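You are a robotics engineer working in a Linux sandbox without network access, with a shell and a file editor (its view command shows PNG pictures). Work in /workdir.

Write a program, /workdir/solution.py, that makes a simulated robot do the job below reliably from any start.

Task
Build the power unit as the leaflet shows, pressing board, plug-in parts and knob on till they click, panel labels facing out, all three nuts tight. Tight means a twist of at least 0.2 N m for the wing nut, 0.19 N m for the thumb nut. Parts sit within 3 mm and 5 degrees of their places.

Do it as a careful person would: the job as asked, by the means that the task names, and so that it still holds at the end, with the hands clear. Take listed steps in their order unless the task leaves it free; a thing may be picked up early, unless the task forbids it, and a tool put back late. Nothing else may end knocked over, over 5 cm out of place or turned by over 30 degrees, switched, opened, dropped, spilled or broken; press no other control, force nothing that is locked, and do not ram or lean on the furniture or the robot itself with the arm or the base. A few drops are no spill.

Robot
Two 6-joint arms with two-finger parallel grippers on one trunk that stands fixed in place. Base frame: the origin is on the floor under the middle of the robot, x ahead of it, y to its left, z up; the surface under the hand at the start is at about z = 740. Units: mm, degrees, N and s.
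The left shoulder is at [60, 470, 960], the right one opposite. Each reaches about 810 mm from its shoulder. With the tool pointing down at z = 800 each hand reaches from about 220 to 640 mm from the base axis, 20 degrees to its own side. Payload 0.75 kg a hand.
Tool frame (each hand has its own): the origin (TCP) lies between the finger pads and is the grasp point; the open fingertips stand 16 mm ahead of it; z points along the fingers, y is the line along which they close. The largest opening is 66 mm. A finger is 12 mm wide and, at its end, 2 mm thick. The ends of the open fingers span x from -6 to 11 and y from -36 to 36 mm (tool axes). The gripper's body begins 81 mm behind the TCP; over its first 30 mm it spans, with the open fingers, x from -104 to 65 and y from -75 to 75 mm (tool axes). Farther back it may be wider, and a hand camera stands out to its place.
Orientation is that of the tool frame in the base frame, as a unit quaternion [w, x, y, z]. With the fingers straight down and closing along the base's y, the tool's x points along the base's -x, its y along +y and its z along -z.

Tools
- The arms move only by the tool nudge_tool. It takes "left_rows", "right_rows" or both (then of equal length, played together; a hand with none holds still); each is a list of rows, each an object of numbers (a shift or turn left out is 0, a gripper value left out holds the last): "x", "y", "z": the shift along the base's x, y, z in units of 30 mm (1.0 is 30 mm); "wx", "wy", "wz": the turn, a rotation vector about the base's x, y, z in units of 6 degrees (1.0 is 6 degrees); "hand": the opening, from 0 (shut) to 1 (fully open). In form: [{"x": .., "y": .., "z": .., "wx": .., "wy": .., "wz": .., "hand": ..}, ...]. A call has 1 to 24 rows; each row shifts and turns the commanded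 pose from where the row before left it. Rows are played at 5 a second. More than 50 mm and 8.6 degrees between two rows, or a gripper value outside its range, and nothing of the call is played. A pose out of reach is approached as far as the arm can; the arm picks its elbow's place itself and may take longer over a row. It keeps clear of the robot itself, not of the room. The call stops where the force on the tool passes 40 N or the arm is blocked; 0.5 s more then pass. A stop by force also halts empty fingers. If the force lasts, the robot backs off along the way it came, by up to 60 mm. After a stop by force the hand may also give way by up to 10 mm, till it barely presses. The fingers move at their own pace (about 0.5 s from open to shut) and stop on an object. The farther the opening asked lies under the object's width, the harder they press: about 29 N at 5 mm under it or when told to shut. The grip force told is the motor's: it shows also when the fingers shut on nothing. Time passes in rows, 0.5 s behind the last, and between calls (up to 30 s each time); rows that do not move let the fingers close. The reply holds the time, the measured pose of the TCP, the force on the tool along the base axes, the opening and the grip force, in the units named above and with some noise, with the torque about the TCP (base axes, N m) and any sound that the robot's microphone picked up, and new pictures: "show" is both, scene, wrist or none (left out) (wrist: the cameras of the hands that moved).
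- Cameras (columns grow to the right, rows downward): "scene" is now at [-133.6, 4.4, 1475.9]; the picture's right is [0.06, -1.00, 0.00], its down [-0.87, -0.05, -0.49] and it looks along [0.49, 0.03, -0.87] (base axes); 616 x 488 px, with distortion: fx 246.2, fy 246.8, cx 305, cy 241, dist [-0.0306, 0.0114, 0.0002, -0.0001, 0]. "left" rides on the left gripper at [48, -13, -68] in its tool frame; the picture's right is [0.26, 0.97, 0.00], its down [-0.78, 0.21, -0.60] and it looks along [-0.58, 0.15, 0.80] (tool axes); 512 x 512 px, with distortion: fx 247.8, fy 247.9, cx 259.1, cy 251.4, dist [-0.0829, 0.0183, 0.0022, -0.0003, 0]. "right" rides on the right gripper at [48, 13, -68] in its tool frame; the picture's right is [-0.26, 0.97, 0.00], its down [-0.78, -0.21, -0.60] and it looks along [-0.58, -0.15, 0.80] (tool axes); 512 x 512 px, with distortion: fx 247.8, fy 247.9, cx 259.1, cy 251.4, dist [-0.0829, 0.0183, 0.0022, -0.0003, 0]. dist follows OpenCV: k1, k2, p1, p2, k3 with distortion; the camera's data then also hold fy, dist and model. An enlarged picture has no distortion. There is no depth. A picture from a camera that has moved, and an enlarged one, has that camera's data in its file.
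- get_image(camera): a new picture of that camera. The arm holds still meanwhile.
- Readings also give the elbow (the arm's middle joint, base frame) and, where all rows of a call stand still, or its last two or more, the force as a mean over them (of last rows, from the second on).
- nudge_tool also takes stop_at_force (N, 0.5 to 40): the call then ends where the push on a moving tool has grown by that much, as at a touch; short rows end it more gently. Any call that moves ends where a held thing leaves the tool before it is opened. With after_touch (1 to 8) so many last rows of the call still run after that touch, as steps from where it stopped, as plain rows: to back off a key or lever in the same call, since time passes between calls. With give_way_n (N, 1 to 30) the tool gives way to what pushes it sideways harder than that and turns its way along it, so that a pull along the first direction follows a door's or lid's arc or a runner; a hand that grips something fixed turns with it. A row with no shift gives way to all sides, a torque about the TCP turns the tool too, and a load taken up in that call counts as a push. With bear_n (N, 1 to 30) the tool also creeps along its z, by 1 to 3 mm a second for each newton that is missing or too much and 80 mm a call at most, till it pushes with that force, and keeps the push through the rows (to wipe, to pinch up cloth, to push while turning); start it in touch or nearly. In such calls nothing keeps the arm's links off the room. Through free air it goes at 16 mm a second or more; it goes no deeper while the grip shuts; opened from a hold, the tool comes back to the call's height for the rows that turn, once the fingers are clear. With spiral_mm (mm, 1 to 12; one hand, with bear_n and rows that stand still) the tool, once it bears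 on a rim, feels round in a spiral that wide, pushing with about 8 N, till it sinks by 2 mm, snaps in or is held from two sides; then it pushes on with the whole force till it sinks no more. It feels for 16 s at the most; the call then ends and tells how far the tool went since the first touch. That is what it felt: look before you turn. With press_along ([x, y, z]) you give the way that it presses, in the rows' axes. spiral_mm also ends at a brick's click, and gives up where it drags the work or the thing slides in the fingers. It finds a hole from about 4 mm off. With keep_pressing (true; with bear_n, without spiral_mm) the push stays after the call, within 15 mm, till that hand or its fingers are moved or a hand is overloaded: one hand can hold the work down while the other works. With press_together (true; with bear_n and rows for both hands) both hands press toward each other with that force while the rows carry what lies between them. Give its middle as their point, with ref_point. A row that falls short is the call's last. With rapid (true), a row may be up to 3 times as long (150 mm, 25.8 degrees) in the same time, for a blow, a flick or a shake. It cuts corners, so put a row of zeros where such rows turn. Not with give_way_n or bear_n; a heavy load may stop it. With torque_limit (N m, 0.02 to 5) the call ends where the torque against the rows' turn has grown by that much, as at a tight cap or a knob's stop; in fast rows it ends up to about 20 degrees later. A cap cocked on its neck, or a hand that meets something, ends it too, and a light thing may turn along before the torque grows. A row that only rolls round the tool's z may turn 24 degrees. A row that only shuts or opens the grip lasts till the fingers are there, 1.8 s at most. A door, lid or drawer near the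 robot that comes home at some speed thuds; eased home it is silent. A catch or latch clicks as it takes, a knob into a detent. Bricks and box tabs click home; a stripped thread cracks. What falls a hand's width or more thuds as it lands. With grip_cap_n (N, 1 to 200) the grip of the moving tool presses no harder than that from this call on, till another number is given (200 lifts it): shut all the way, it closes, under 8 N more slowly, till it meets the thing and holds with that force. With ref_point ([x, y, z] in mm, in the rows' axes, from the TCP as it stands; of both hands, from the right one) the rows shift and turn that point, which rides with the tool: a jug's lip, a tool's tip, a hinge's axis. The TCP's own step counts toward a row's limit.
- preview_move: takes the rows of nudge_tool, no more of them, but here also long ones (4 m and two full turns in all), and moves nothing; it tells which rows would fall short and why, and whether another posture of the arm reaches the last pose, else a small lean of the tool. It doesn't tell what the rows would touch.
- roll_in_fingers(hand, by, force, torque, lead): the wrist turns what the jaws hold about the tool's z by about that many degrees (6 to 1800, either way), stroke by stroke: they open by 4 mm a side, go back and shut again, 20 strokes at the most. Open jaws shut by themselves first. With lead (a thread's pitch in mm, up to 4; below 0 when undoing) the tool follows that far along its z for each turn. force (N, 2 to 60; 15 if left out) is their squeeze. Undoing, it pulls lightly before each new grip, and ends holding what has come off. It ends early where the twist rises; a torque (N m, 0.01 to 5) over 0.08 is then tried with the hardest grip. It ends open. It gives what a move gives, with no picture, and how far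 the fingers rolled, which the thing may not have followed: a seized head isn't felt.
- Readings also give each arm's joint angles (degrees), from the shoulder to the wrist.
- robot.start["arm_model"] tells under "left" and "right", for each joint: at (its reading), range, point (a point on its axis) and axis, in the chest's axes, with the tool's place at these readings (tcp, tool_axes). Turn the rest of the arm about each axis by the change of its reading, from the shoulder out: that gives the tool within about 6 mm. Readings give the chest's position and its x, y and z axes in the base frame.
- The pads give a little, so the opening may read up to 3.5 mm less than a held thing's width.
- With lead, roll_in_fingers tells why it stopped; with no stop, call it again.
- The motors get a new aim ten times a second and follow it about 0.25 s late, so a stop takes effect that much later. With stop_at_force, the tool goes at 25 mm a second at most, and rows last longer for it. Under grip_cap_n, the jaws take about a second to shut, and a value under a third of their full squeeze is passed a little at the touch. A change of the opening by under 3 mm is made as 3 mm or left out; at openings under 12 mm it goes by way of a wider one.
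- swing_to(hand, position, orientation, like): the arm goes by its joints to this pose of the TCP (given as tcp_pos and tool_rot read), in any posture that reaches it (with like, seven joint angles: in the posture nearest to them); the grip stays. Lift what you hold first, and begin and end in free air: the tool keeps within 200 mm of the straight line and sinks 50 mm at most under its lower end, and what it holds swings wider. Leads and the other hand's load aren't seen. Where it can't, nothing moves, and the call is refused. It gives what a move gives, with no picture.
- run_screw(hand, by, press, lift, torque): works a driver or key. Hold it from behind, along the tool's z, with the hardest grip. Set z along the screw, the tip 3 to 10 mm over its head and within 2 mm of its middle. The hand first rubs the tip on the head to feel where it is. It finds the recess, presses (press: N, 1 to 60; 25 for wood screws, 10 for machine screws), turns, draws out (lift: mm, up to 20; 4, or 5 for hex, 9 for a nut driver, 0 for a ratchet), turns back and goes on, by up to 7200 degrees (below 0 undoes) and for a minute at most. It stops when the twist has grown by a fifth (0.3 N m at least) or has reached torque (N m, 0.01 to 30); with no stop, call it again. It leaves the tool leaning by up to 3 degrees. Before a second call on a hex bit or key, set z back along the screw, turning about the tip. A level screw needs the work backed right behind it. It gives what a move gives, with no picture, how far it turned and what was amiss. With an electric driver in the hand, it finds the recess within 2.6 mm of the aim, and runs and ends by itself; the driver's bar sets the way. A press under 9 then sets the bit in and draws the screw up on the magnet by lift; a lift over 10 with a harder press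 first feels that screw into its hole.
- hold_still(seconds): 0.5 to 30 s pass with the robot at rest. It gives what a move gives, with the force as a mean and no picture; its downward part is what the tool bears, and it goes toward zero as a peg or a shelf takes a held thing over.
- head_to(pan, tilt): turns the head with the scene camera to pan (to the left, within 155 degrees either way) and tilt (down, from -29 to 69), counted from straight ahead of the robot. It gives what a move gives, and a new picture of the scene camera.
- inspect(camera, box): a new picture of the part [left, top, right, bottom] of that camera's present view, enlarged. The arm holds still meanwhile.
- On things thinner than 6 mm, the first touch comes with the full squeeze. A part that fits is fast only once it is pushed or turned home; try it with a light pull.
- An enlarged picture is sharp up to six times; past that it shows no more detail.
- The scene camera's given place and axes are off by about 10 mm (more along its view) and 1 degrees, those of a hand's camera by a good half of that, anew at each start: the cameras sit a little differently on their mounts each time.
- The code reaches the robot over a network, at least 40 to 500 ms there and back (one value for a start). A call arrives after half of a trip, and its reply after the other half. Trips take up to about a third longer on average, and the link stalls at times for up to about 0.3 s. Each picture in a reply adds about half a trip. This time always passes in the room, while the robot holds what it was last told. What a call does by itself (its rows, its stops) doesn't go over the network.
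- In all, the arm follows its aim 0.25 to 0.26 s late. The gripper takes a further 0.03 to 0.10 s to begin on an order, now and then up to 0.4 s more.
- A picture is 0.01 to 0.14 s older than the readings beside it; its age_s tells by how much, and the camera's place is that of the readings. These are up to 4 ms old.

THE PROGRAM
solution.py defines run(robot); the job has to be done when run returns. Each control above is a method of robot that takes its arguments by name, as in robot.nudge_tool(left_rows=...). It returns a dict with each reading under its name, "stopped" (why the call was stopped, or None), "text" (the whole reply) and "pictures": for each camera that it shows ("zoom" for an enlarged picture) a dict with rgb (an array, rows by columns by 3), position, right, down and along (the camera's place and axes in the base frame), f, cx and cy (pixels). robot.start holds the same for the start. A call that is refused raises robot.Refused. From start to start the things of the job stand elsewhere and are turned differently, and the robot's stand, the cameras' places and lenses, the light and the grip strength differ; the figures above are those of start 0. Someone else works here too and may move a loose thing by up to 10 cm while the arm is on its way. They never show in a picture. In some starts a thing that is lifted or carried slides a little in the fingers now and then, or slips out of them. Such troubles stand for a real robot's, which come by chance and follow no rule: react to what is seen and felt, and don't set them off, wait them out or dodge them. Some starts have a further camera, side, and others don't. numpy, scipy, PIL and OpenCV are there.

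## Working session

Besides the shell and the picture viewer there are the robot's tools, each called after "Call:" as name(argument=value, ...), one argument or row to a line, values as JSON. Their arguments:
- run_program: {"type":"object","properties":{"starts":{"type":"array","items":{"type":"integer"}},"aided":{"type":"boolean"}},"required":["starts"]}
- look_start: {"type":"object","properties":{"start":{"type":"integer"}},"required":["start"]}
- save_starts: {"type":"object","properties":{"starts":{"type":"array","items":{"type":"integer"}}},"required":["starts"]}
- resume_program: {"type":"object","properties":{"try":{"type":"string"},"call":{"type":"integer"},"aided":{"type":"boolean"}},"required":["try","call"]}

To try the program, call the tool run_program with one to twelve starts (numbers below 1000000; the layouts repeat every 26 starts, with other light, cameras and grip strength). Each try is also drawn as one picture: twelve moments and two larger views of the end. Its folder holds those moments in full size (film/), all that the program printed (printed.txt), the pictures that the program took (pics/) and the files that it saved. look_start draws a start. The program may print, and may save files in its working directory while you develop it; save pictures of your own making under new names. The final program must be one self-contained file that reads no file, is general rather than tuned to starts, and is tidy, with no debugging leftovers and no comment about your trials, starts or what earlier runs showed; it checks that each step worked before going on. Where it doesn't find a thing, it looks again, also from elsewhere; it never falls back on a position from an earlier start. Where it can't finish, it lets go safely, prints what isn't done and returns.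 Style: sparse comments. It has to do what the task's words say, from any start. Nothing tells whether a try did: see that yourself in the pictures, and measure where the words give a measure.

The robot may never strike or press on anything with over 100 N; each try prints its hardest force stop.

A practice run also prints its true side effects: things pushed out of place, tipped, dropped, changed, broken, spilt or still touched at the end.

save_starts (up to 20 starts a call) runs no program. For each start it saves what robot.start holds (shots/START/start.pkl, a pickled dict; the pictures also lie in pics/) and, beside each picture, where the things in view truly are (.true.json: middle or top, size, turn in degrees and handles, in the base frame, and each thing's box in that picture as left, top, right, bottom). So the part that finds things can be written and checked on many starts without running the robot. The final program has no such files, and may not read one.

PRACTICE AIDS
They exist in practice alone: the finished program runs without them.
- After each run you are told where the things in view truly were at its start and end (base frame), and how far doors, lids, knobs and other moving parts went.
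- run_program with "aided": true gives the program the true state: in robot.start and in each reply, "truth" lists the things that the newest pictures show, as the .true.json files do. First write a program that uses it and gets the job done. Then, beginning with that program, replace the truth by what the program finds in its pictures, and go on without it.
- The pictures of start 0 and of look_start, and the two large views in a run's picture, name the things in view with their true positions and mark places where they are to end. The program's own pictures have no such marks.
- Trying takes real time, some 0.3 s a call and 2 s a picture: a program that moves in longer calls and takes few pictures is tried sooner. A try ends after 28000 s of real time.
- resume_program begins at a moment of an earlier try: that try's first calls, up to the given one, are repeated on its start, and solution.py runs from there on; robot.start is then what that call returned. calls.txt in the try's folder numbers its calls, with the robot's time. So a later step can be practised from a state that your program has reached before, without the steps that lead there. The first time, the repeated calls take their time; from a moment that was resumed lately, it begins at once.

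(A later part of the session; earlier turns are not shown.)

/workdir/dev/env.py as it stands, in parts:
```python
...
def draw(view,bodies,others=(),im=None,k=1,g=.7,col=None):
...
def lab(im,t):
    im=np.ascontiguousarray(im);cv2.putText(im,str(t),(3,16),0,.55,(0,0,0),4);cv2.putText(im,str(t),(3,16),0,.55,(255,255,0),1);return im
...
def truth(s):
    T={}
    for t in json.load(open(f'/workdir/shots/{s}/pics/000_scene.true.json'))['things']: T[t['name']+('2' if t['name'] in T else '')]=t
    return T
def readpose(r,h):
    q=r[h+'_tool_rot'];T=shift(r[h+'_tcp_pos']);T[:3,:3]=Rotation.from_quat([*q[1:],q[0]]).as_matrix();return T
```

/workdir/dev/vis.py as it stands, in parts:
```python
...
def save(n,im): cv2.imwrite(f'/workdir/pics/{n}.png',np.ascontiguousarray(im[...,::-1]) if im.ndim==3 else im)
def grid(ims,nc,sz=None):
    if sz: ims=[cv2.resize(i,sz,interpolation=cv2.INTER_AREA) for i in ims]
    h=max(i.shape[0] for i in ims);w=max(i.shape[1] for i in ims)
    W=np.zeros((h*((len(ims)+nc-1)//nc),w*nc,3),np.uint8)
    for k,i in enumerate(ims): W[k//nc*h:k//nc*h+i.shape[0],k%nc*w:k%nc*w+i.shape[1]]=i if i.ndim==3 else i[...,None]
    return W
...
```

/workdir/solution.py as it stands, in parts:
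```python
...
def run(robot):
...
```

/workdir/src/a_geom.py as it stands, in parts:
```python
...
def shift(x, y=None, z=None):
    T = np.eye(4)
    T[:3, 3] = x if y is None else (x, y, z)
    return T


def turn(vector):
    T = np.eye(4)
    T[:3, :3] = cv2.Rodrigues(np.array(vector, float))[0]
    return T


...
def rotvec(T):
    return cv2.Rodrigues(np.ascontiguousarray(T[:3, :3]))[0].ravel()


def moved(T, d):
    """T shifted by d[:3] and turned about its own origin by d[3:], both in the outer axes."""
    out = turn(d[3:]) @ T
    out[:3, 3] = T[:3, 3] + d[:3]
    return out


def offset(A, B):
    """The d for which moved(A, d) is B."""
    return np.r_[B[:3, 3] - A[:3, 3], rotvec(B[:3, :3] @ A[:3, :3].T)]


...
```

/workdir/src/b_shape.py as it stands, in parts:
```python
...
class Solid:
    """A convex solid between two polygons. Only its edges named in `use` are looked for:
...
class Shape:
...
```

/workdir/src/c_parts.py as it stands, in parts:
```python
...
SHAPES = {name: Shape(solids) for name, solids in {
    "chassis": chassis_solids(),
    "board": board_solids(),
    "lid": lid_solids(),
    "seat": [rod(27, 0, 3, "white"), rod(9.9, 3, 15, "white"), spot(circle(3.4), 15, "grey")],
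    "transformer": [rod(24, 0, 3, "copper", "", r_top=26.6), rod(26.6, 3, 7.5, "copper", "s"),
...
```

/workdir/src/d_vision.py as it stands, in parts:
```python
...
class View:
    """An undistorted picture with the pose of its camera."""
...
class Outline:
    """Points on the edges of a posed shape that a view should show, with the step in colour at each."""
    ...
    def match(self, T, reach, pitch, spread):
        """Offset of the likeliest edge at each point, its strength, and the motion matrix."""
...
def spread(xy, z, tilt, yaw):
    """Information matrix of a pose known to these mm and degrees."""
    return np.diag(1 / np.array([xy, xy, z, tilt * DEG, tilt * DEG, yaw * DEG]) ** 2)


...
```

View /workdir/pics/c1.png

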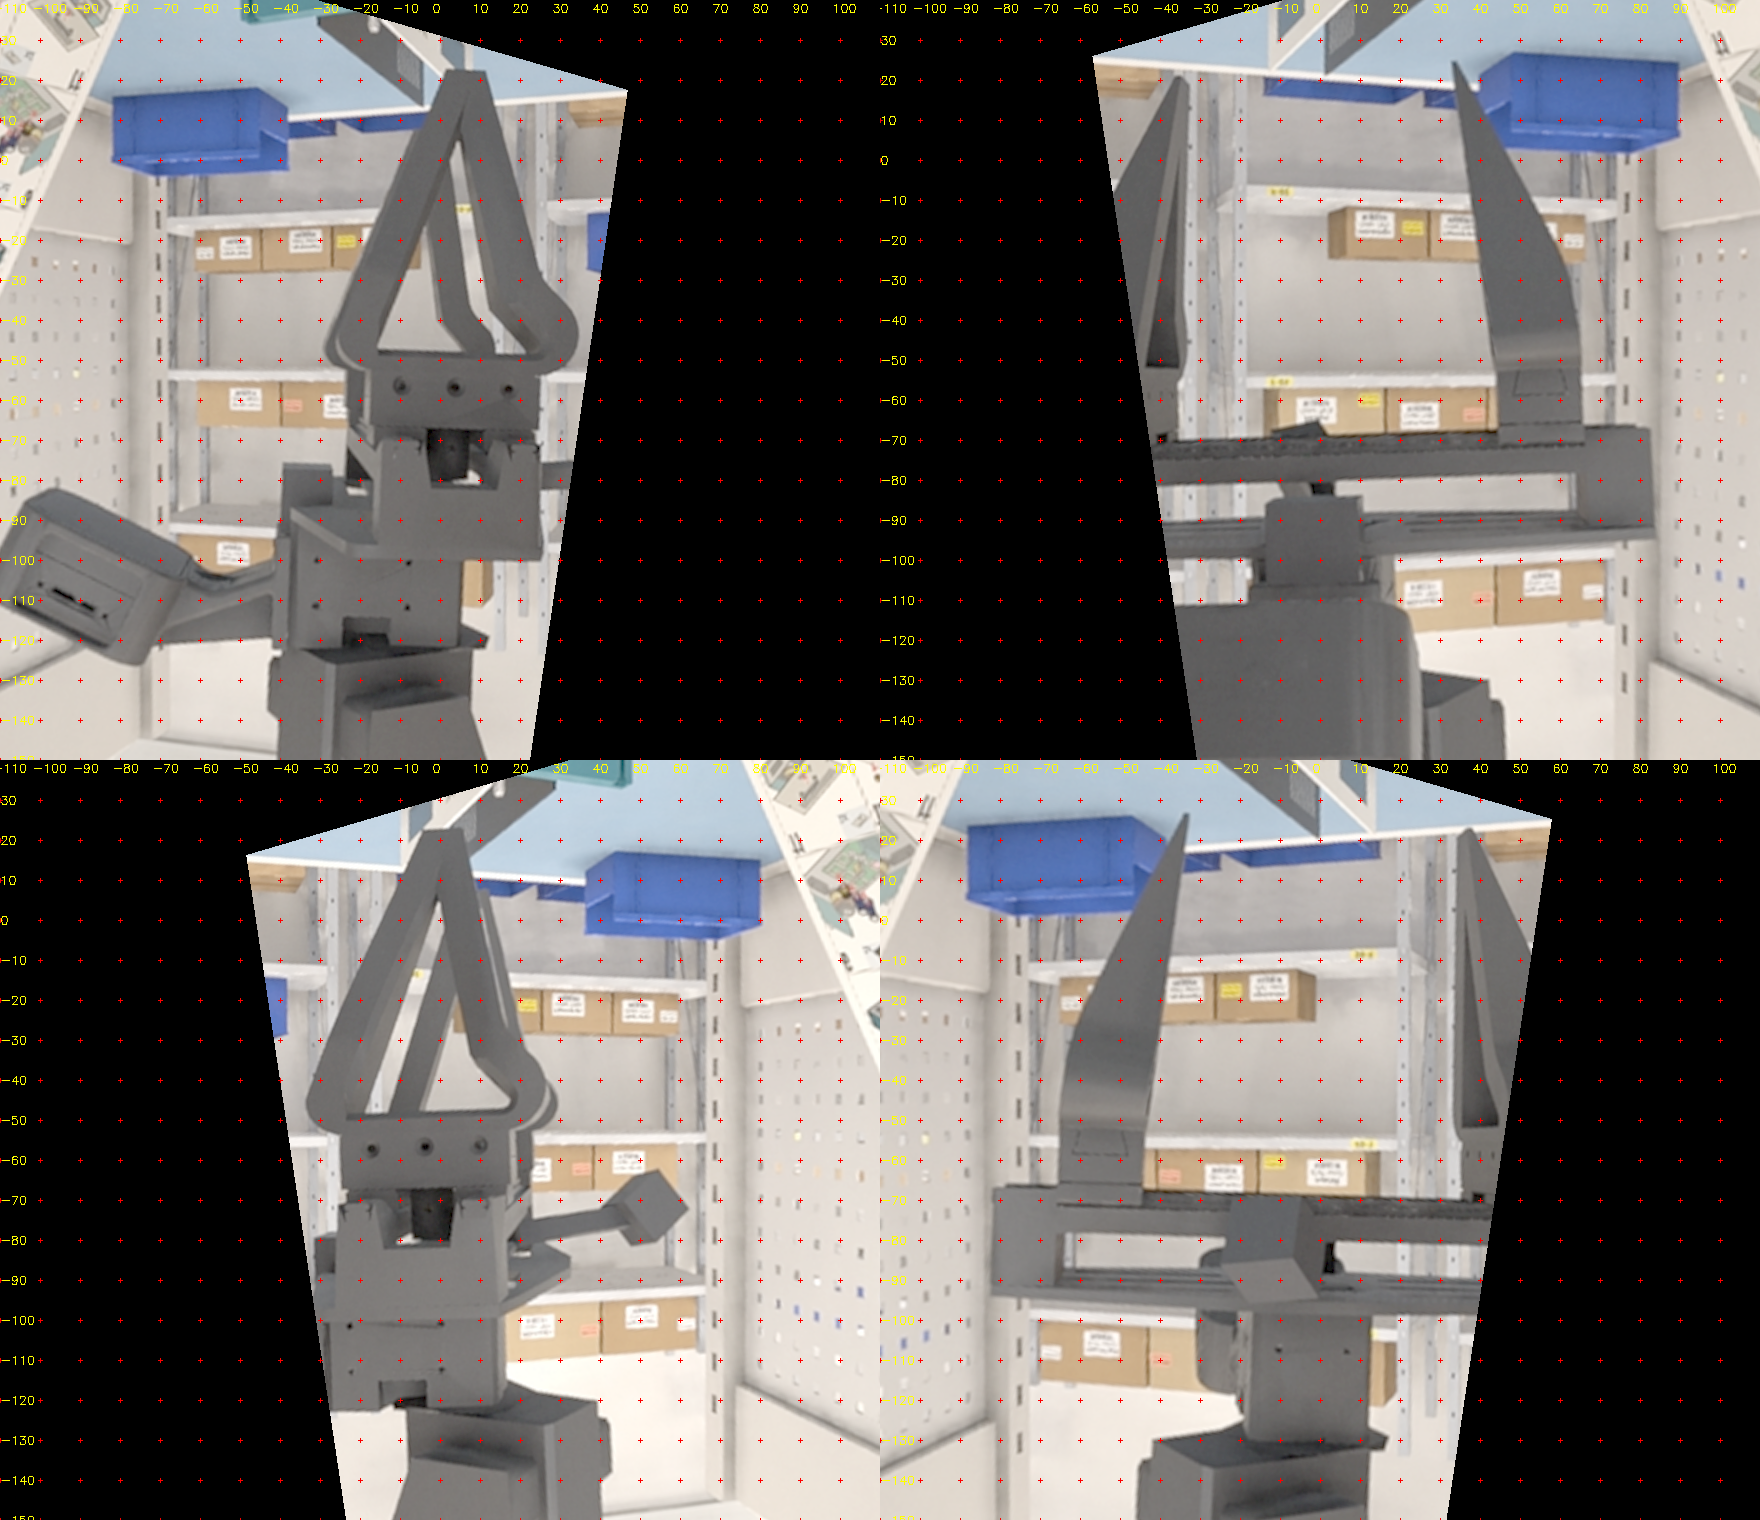

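```bash
cd /workdir && cat > dev/f1.py <<'E'
exec(open('/workdir/dev/env.py').read())
def finger(P,w):
    g=type('g',(),P)
    def slab(poly,use,out=None):
        p=np.array(poly,float);d=16-p[:,1]
        yi=g.y0+g.si*d;yo=g.y0+g.t+g.so*d if out is None else out(d)
        return [Solid(np.c_[p[:,0],s*(w/2+yi),p[:,1]],np.c_[p[:,0],s*(w/2+yo),p[:,1]],'finger',use) for s in(-1,1)]
    A=lambda z:(g.xa-g.ka*(16-z),z);B=lambda z:(g.xb+g.kb*(16-z),z)
    a=lambda z:(g.xh-g.ka2*(g.zh-z),z);b=lambda z:(g.xh+g.kb2*(g.zh-z),z)
    z1=-26
    o=lambda d:19+.13*d
    return Shape(slab([A(16),B(16),B(g.zh),A(g.zh)],'bts')+slab([A(g.zh),a(g.zh),a(z1),A(z1)],'bt')+slab([b(g.zh),B(g.zh),B(z1),b(z1)],'bt')
      +slab([A(z1),a(z1),a(-52),A(-52)],'b',o)+slab([b(z1),B(z1),B(-38),b(-38)],'',lambda d:6+.43*d)+slab([b(-38),B(-38),(31,-48),(31,-54),(21,-58),(21,-48)],'',lambda d:22+.13*d)
      +slab([(-29,-52),(21,-55),(21,-75),(-22,-75)],'',lambda d:22+.13*d))
P=dict(xa=-1.3,xb=8.4,ka=.41,kb=.25,xh=2.3,zh=-2,ka2=.41,kb2=.25,y0=0,si=.12,t=1.3,so=.54)
if __name__=='__main__':
    sets={}
    for run in('009_start18','010_start18','010_start4','010_start8'):
        for e in pickle.load(open(f'runs/{run}/log.pkl','rb'))[(58 if run[2]=='9' else -6):]:
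            for p in e[3]:
                v=View(p);v.pose=inv(readpose(e[2],e[1]))@v.read;v.w=e[2][e[1]+'_width'];sets.setdefault((run[4:],e[1]),[]).append(v)
    for s in range(28):
        r=pickle.load(open(f'shots/{s}/start.pkl','rb'))
        for h in('left','right'):
            v=View(r['pictures'][h]);v.pose=inv(readpose(r,h))@v.read;v.w=66.0;sets.setdefault((f'start{s}',h),[]).append(v)
    for h in('left','right'):
        M=[v.pose for k in sets if k[1]==h for v in sets[k]];d=np.array([offset(M[0],m) for m in M]);N=moved(M[0],d.mean(0));print(h,d.std(0)*[1,1,1,57,57,57],N[:3,3],list(rotvec(N).round(5)))
        for k in sets:
            if k[1]==h:
                for v in sets[k]:v.pose=N
    poses={}
    for k,vs in sets.items():
        v=vs[-1];f=fit(v,finger(P,v.w),np.eye(4),spread(5,5,.7,.7),search=12,catch=4);poses[k]=f.pose
    d=np.array([offset(np.eye(4),T) for T in poses.values()])*[1,1,1,57.3,57.3,57.3];print(d.mean(0),d.std(0))
    for vs in sets.values():
        for v in vs:v.blurred={}
    pickle.dump((sets,poses),open('dev/F.pkl','wb'))
    k=('start18','left');print([v.w for v in sets[k]])
    save('c1',grid([draw(v,[(finger(P,v.w),poses[k])],g=.5) for v in sets[k][:12]],4,(450,450)))
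E
python dev/f1.py
```

```text
left [0.2  0.16 0.22 0.04 0.07 0.07] [ 47.52 -12.33 -68.22] [np.float64(-0.54383), np.float64(-0.41802), np.float64(1.26411)]
right [0.31 0.16 0.33 0.05 0.07 0.06] [ 48.38  12.69 -67.25] [np.float64(-0.4474), np.float64(-0.58219), np.float64(1.7591)]
[-0.12 -0.19 -1.15 -0.   -0.1  -0.21] [3.85 3.22 3.12 0.69 0.84 0.74]
[0.0, 0.0, 9.9, 9.9, 20.0, 20.0, 32.9, 32.9, 49.0, 49.0, 66.0, 66.0, 6.9, 6.9, 32.9, 32.9, 66.0, 66.0, 66.0]
```

View /workdir/pics/c1.png

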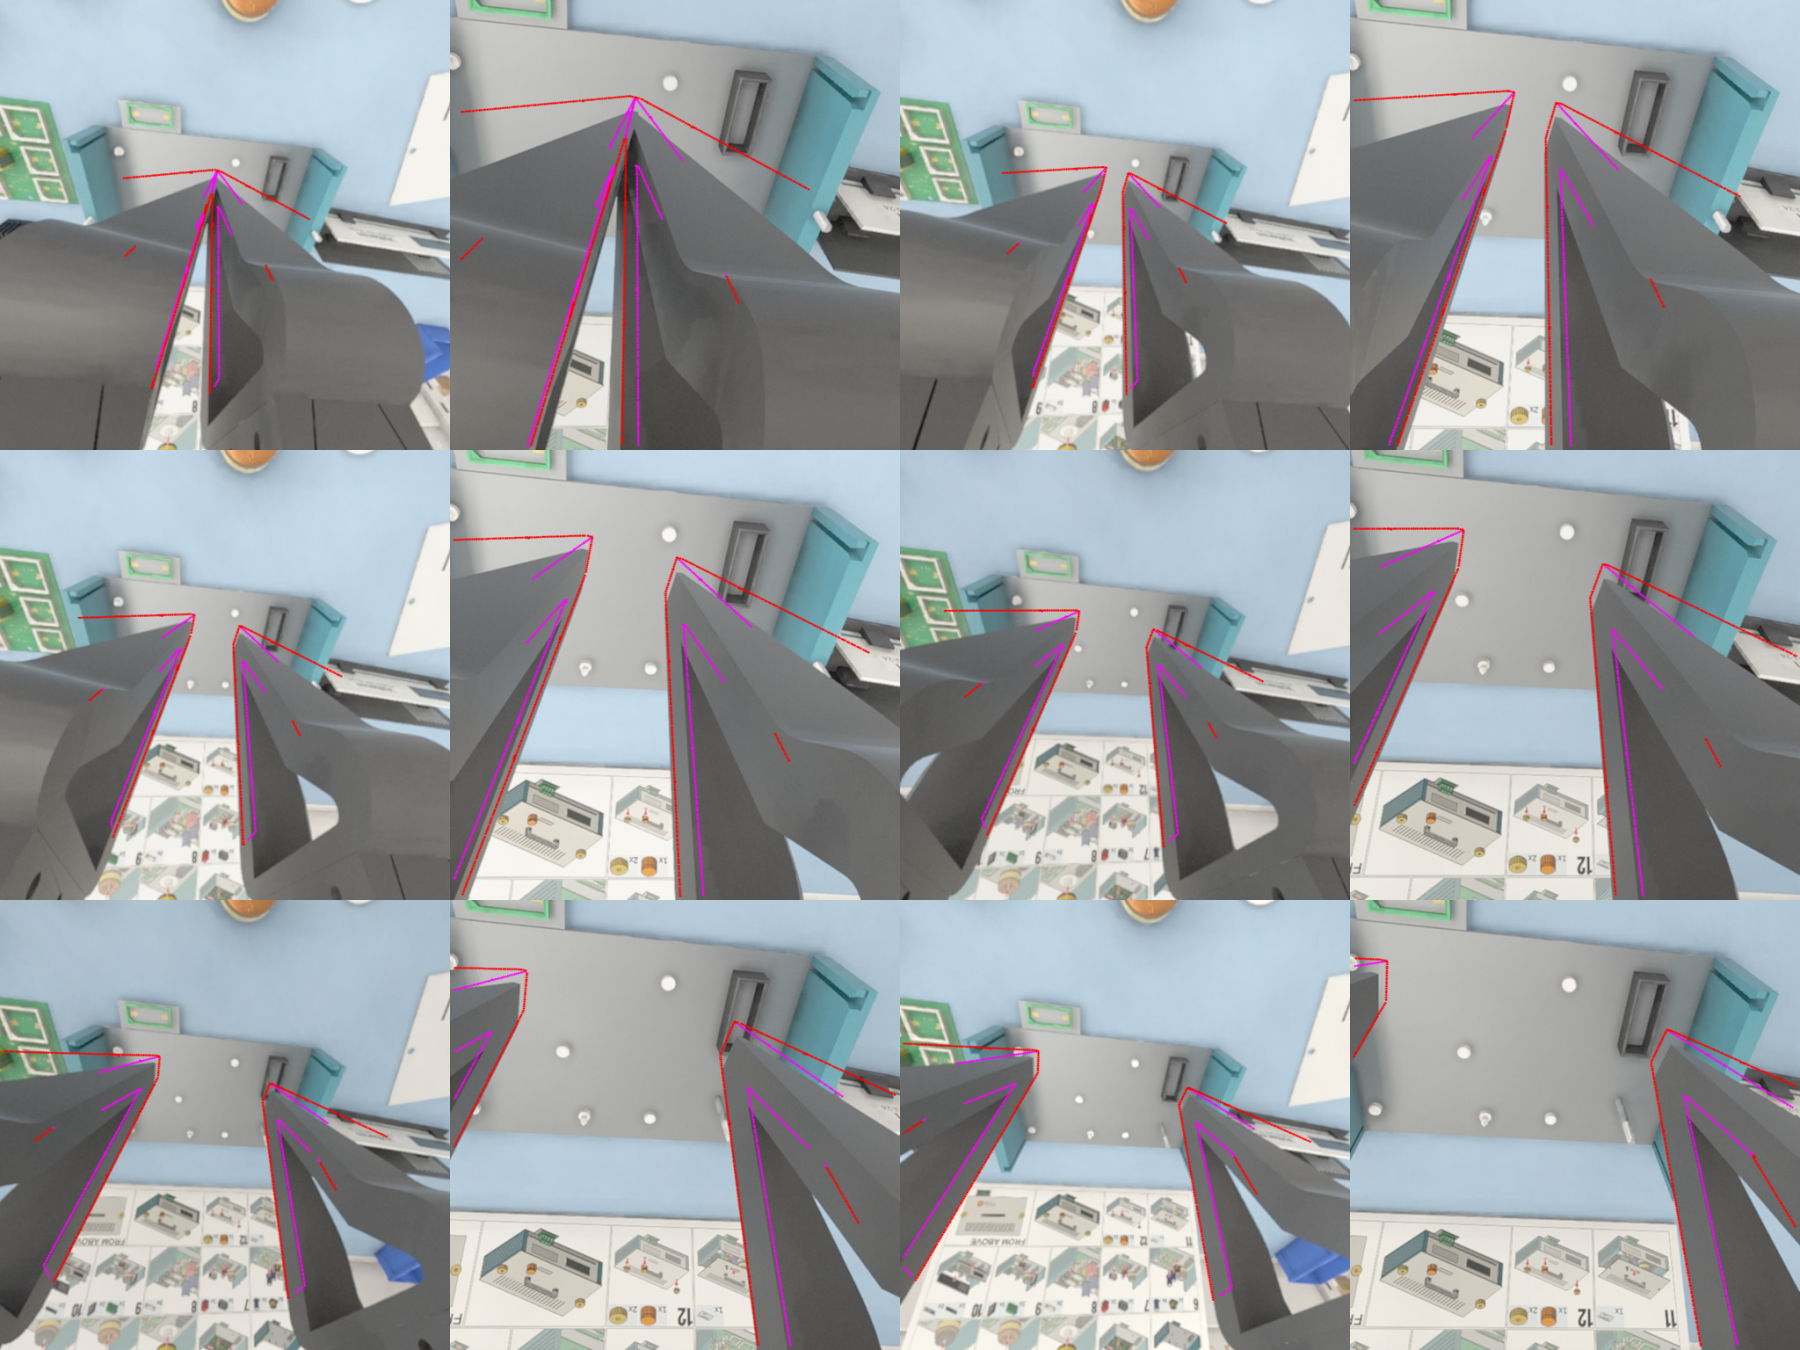

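```bash
cd /workdir && cat > dev/f2.py <<'E'
__name__='x';exec(open('/workdir/dev/f1.py').read())
sets,poses=pickle.load(open('dev/F.pkl','rb'))
P.update(so=.40,kb=.17,si=.11)
def bundle(P,keys,free,widths,sig):
    P0=dict(P)
    for width in widths:
        n=len(free);N=n+6*len(keys);H=np.zeros((N,N));g=np.zeros(N);sc=[];cache={}
        sg=np.array([sig.get(k,.1 if k[0] in 'ks' else 1) for k in free]);H[:n,:n]=np.diag(1/sg**2);g[:n]=np.array([P0[k]-P[k] for k in free])/sg**2
        for i,k in enumerate(keys):
            s=slice(n+6*i,n+6*i+6);T=poses[k];pr=spread(3.5,3.5,.5,.5);H[s,s]+=pr;g[s]+=pr@offset(T,np.eye(4))
            for v in sets[k]:
                if v.w not in cache: cache[v.w]=finger(P,v.w),[finger({**P,f:P[f]+.001},v.w) for f in free]
                sh,alt=cache[v.w];o=Outline(v,sh,T,(),900)
                pitch=1 if width<9 else 2
                e,st,J=o.match(T,int(width/pitch+1),pitch,.7*width);A=np.zeros((len(e),N));A[:,s]=J;v.blurred={}
                for j,a in enumerate(alt):
                    dp=((a.a-sh.a)[o.edge]*(1-o.along[:,None])+(a.b-sh.b)[o.edge]*o.along[:,None])/.001
                    A[:,j]=((dp@T[:3,:3].T)*J[:,:3]).sum(1)
                w=o.weight*st/(1+(e/(.5*width))**2)**2*2/width**2
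                H+=(A*w[:,None]).T@A;g+=A.T@(w*e);sc.append(np.sqrt(w@e**2/w.sum()))
        d=np.linalg.solve(H,g)
        for j,k in enumerate(free): P[k]+=d[j]
        for i,k in enumerate(keys): poses[k]=moved(poses[k],d[n+6*i:n+6*i+6])
        print(width,np.mean(sc).round(2),', '.join(f'{k}={P[k]:.3f}' for k in free))
    print(np.sqrt(np.diag(np.linalg.inv(H)))[:n+6]*np.r_[np.ones(n+3),57,57,57])
keys=[k for k in sets if len(sets[k])>1]
for k in keys:
    v=sets[k][-1];poses[k]=fit(v,finger(P,v.w),np.eye(4),spread(5,5,.3,.3),search=12,catch=4).pose
bundle(P,keys,list(P),(20,14,10,6,4,3,2,2),dict(xa=.1))
for k in sets:
    if k not in keys: v=sets[k][-1];poses[k]=fit(v,finger(P,v.w),np.eye(4),spread(5,5,.5,.5),search=14,catch=4).pose;v.blurred={}
bundle(P,list(sets),list(P),(4,3,2,2),dict(xa=.1))
d=np.array([offset(sets[k][0].pose,inv(T)@sets[k][0].pose) for k,T in poses.items()])*[1,1,1,57.3,57.3,57.3];print(d[:12],d.mean(0),d.std(0))
pickle.dump((P,poses),open('dev/F2.pkl','wb'))
k=('start18','left')
save('c1',grid([draw(v,[(finger(P,v.w),poses[k])],g=.5) for v in sets[k][2:4]+sets[k][6:8]+sets[k][10:12]],3))
E
python dev/f2.py
```

```text
20 4.1 xa=-1.313, xb=8.958, ka=0.357, kb=0.210, xh=2.136, zh=-1.459, ka2=0.353, kb2=0.254, y0=-0.041, si=0.099, t=0.932, so=0.400
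14 2.57 xa=-1.310, xb=8.835, ka=0.352, kb=0.216, xh=1.984, zh=-1.217, ka2=0.343, kb2=0.222, y0=-0.022, si=0.098, t=1.068, so=0.396
10 1.87 xa=-1.309, xb=8.718, ka=0.355, kb=0.219, xh=2.022, zh=-0.945, ka2=0.343, kb2=0.209, y0=0.023, si=0.098, t=1.373, so=0.389
6 1.15 xa=-1.310, xb=8.634, ka=0.358, kb=0.222, xh=2.126, zh=-0.725, ka2=0.345, kb2=0.198, y0=0.038, si=0.099, t=1.658, so=0.380
4 0.79 xa=-1.309, xb=8.580, ka=0.361, kb=0.222, xh=2.162, zh=-0.551, ka2=0.347, kb2=0.190, y0=0.037, si=0.100, t=1.804, so=0.376
3 0.63 xa=-1.309, xb=8.554, ka=0.363, kb=0.222, xh=2.172, zh=-0.472, ka2=0.349, kb2=0.187, y0=0.033, si=0.101, t=1.857, so=0.373
2 0.47 xa=-1.308, xb=8.542, ka=0.365, kb=0.220, xh=2.156, zh=-0.403, ka2=0.350, kb2=0.184, y0=0.025, si=0.101, t=1.867, so=0.373
2 0.46 xa=-1.308, xb=8.552, ka=0.366, kb=0.220, xh=2.171, zh=-0.331, ka2=0.350, kb2=0.182, y0=0.020, si=0.101, t=1.855, so=0.373
[0.1  0.11 0.   0.   0.12 0.07 0.   0.   0.01 0.   0.06 0.   0.11 0.01 0.05 0.02 0.14 0.02]
4 0.63 xa=-1.280, xb=8.668, ka=0.364, kb=0.219, xh=2.289, zh=-0.280, ka2=0.350, kb2=0.182, y0=0.037, si=0.101, t=1.731, so=0.376
3 0.53 xa=-1.281, xb=8.677, ka=0.364, kb=0.219, xh=2.319, zh=-0.244, ka2=0.350, kb2=0.181, y0=0.042, si=0.101, t=1.674, so=0.376
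2 0.4 xa=-1.280, xb=8.673, ka=0.364, kb=0.218, xh=2.334, zh=-0.221, ka2=0.351, kb2=0.181, y0=0.044, si=0.101, t=1.638, so=0.376
2 0.39 xa=-1.280, xb=8.679, ka=0.364, kb=0.218, xh=2.357, zh=-0.179, ka2=0.350, kb2=0.180, y0=0.043, si=0.101, t=1.606, so=0.377
[0.1  0.1  0.   0.   0.1  0.06 0.   0.   0.01 0.   0.05 0.   0.1  0.01 0.05 0.02 0.07 0.02]
[[ 0.25  5.47  0.58 -0.8   0.25 -0.32]
 [-5.44 -7.54 -0.38 -0.4   0.11 -1.02]
 [ 9.56  2.14 -6.51  0.25  0.6  -0.28]
 [ 1.57 -7.23  2.59  0.4   0.45 -0.61]
 [-2.87 -0.66  5.76 -0.32  0.45  0.12]
 [ 4.08  1.33 -6.7   0.63  0.66  1.36]
 [-4.47  1.2   2.58 -0.23 -0.55 -0.54]
 [ 3.22 -0.71  0.57 -0.44 -0.5  -1.83]
 [ 0.72 -2.45  0.68 -0.81  0.32  0.19]
 [-1.04  0.62  3.74  0.29  0.3   0.84]
 [ 0.56 -3.4  -2.2   0.24  0.22  0.01]
 [-4.28  1.98 -0.43 -0.55 -0.7   0.43]] [-0.79 -0.52 -0.04 -0.1   0.07 -0.03] [3.84 3.52 3.25 0.43 0.37 0.77]
```

View /workdir/pics/c1.png

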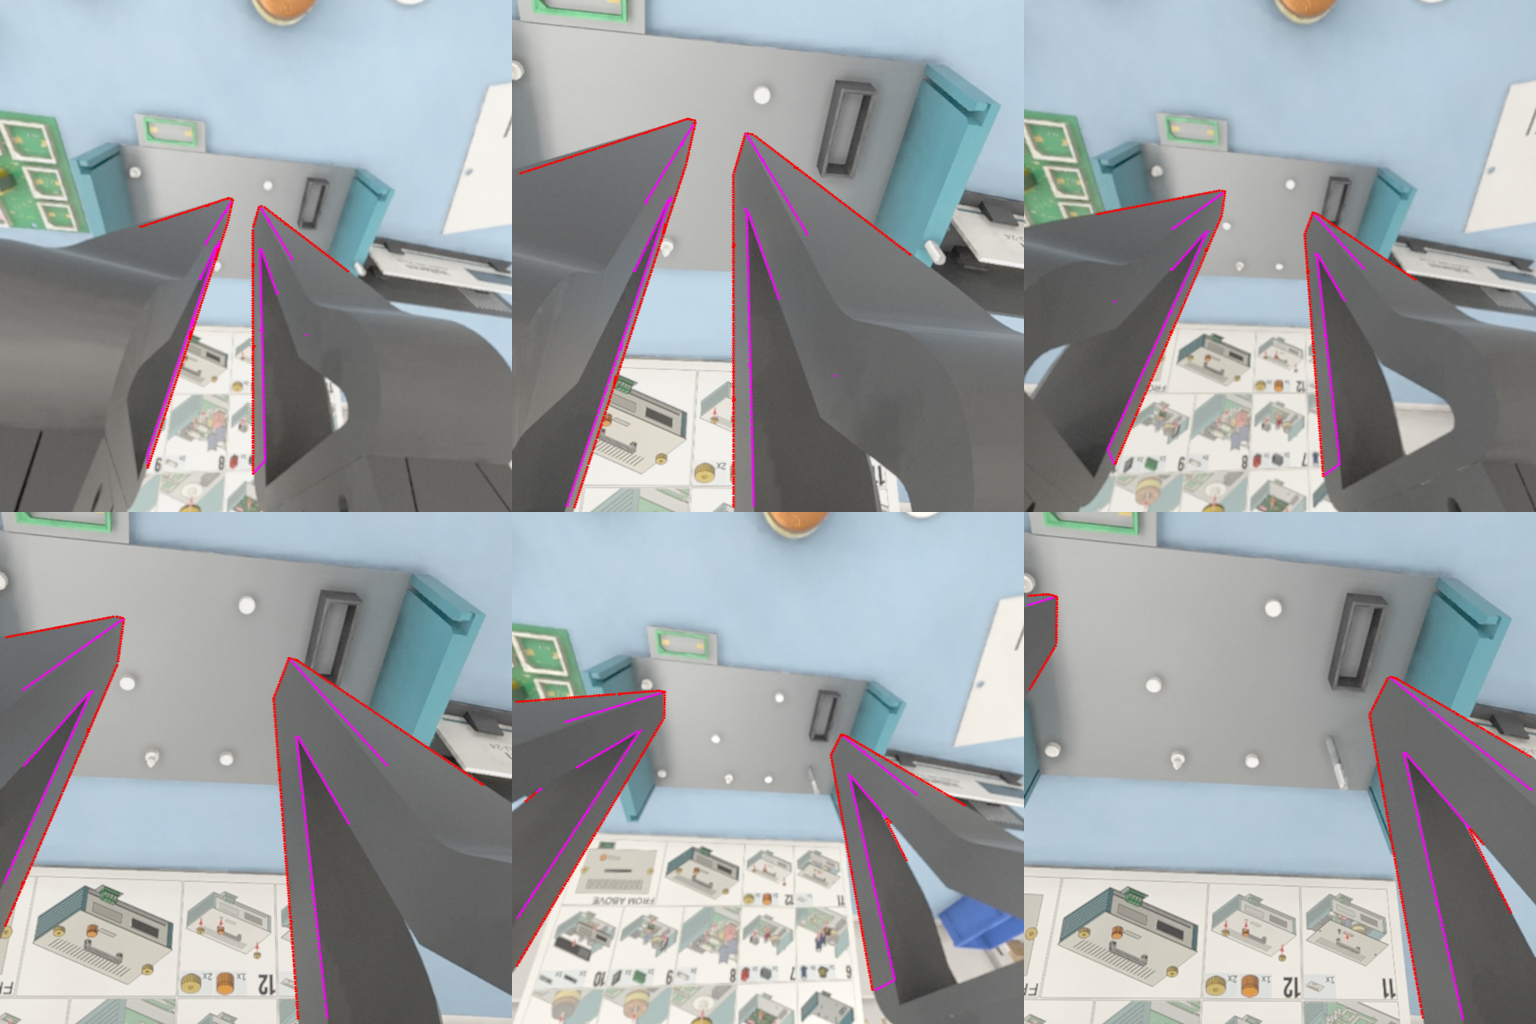

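```bash
cd /workdir && cat >> src/c_parts.py <<'E'


def finger_solids(side):
    """A finger in tool axes when shut: a triangular frame whose tip alone touches a held thing."""
    def slab(outline, use, thick=1.65, taper=0.377):
        x, z = np.array(outline, float).T
        return Solid(np.c_[x, side * (0.04 + 0.101 * (TIP - z)), z],
                     np.c_[x, side * (thick + taper * (TIP - z)), z], "finger", use)

    def rail(x, slope):
        return lambda z: (x + slope * (TIP - z), z)

    A, a, b, B = rail(-1.28, -0.364), rail(8.02, -0.35), rail(-0.55, 0.18), rail(8.68, 0.218)
    return [slab([A(TIP), B(TIP), B(-0.2), A(-0.2)], "bts"),
            slab([A(-0.2), a(-0.2), a(-26), A(-26)], "bt"), slab([b(-0.2), B(-0.2), B(-26), b(-26)], "bt"),
            slab([A(-26), a(-26), a(-52), A(-52)], "b"), slab([b(-26), B(-26), B(-38), b(-40)], ""),
            slab([b(-40), B(-36), (29, -46), (30.5, -54), (21, -59), (20, -49)], "", 9, 0.28),
            slab([A(-52), (21, -55), (21, -75), (-24, -75)], "", 21, 0.1)]


TIP = 16.0
FINGERS = {side: Shape(finger_solids(side)) for side in (-1, 1)}


def finger_bodies(tool, width):
    return [(shape, tool @ shift(0, side * width / 2, 0)) for side, shape in FINGERS.items()]
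E
cat > dev/k1.py <<'E'
exec(open('/workdir/dev/env.py').read())
NOM={'left':shift(47.52,-12.33,-68.22)@turn((-.54383,-.41802,1.26411)),'right':shift(48.38,12.69,-67.25)@turn((-.4474,-.58219,1.7591))}
FP=pickle.load(open('dev/F2.pkl','rb'))[1]
for s in map(int,sys.argv[1:]):
    log=[e for e in pickle.load(open(f'runs/010_start{s}/log.pkl','rb')) if e[0]=='cal']
    T=truth(s);mount=inv(FP[f'start{s}','left'])@NOM['left']
    W={n:shift(*T[k]['centre'][:2],740)@rz(T[k]['yaw']*DEG)@shift(0,14*(n=='chassis'),0) for n,k in(('chassis','unit chassis'),('lid','unit lid'),('board','main board'))}
    out=[];ims=[]
    for i,e in enumerate(log):
        v=View(e[3][0]);tool=v.read@inv(NOM['left']);v.pose=tool@mount;v.hand=finger_bodies(tool,66)
        n='chassis' if i%4 else 'lid' if i%8 else 'board'
        best=max((fit(v,SHAPES[n],W[n],spread(20,20,4,4),search=sr,catch=c,start=shift(0,0,dz)@W[n]) for sr,c,dz in((30,8,0),(30,8,-10),(30,8,10),(0,15,0))),key=lambda f:f.score)
        print(i,n,round(best.score,2),offset(W[n],best.pose)*[1,1,1,57.3,57.3,57.3]) if s==18 and i<20 else 0
        ims.append(lab(draw(v,[(SHAPES[m],best.pose@inv(W[n])@W[m]) for m in W]),f'{i} {best.score:.2f}'))
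        v.blurred={};out.append((v,e[2],e[4],tool,n,best))
    pickle.dump((out,W,mount),open(f'dev/K{s}.pkl','wb'));print(s,np.array([o[5].score for o in out]))
    if s==18: save('c1',grid(ims[:12],4,(450,450)))
E
python dev/k1.py 18 4 8
```

```text
0 board 0.88 [ 4.07 -8.27  9.69 -1.58  0.17  1.97]
1 chassis 0.83 [ 4.28 -7.27 -0.48 -1.66 -1.15  1.76]
2 chassis 0.82 [  1.99 -12.72   0.75  -2.25  -0.94   0.86]
3 chassis 0.87 [ 4.32 -9.9  -0.59 -1.75 -1.14  1.57]
4 lid 0.97 [ 7.54  0.24 -0.67  0.02 -1.75  1.99]
5 chassis 0.8 [ 1.42 -6.21 -0.5  -1.2  -0.79  1.87]
6 chassis 0.85 [ 2.65 -6.43 -0.47 -1.19 -1.12  1.7 ]
7 chassis 0.77 [ 1.16 -2.97  5.27 -2.04 -0.45  1.46]
8 board 0.84 [-0.11 -7.01  1.16 -1.47 -0.4   1.85]
9 chassis 0.82 [ 1.57 -6.24 -0.63 -0.92 -0.92  1.66]
10 chassis 0.75 [ 2.73 -5.06  0.07 -0.68 -0.88  1.84]
11 chassis 0.77 [ 3.01  4.11  3.33 -0.24 -0.3   2.59]
12 lid 0.99 [ 4.58  4.07  0.53  0.48 -1.56  2.03]
13 chassis 0.82 [ 5.29 -4.32  1.25 -0.72 -0.88  1.61]
14 chassis 0.77 [ 5.6  -2.52  1.25 -0.72 -0.99  1.77]
15 chassis 0.88 [ 3.61 -4.09  0.4  -1.   -1.26  1.63]
16 board 0.9 [ 2.94 -7.41  1.03 -2.27 -1.15  2.11]
17 chassis 0.8 [ 3.1  -2.45 -0.89 -0.32 -1.35  2.02]
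18 chassis 0.88 [ 7.23 -6.85  0.21 -0.87 -1.73  1.56]
19 chassis 0.73 [ 5.52 -5.4   0.92 -1.02 -1.62  1.67]
18 [0.88 0.83 0.82 0.87 0.97 0.8  0.85 0.77 0.84 0.82 0.75 0.77 0.99 0.82 0.77 0.88 0.9  0.8  0.88 0.73 0.98 0.82 0.87 0.81 0.91 0.83 0.78 0.77 0.98 0.82 0.75 0.76 0.87 0.82 0.82 0.82 0.96 0.81 0.84
 0.83]
4 [0.89 0.84 0.82 0.84 0.87 0.8  0.85 0.79 0.82 0.81 0.76 0.38 0.99 0.83 0.82 0.64 0.85 0.79 0.84 0.8  0.98 0.81 0.79 0.8  0.79 0.86 0.82 0.78 0.97 0.77 0.78 0.76 0.81 0.49 0.78 0.76 0.97 0.83 0.87
 0.84]
8 [0.9  0.88 0.87 0.85 0.99 0.82 0.82 0.81 0.85 0.84 0.83 0.82 0.96 0.88 0.86 0.84 0.91 0.86 0.86 0.89 0.98 0.89 0.83 0.9  0.88 0.87 0.85 0.84 0.96 0.83 0.87 0.8  0.85 0.82 0.79 0.84 0.97 0.88 0.87
 0.88]
```

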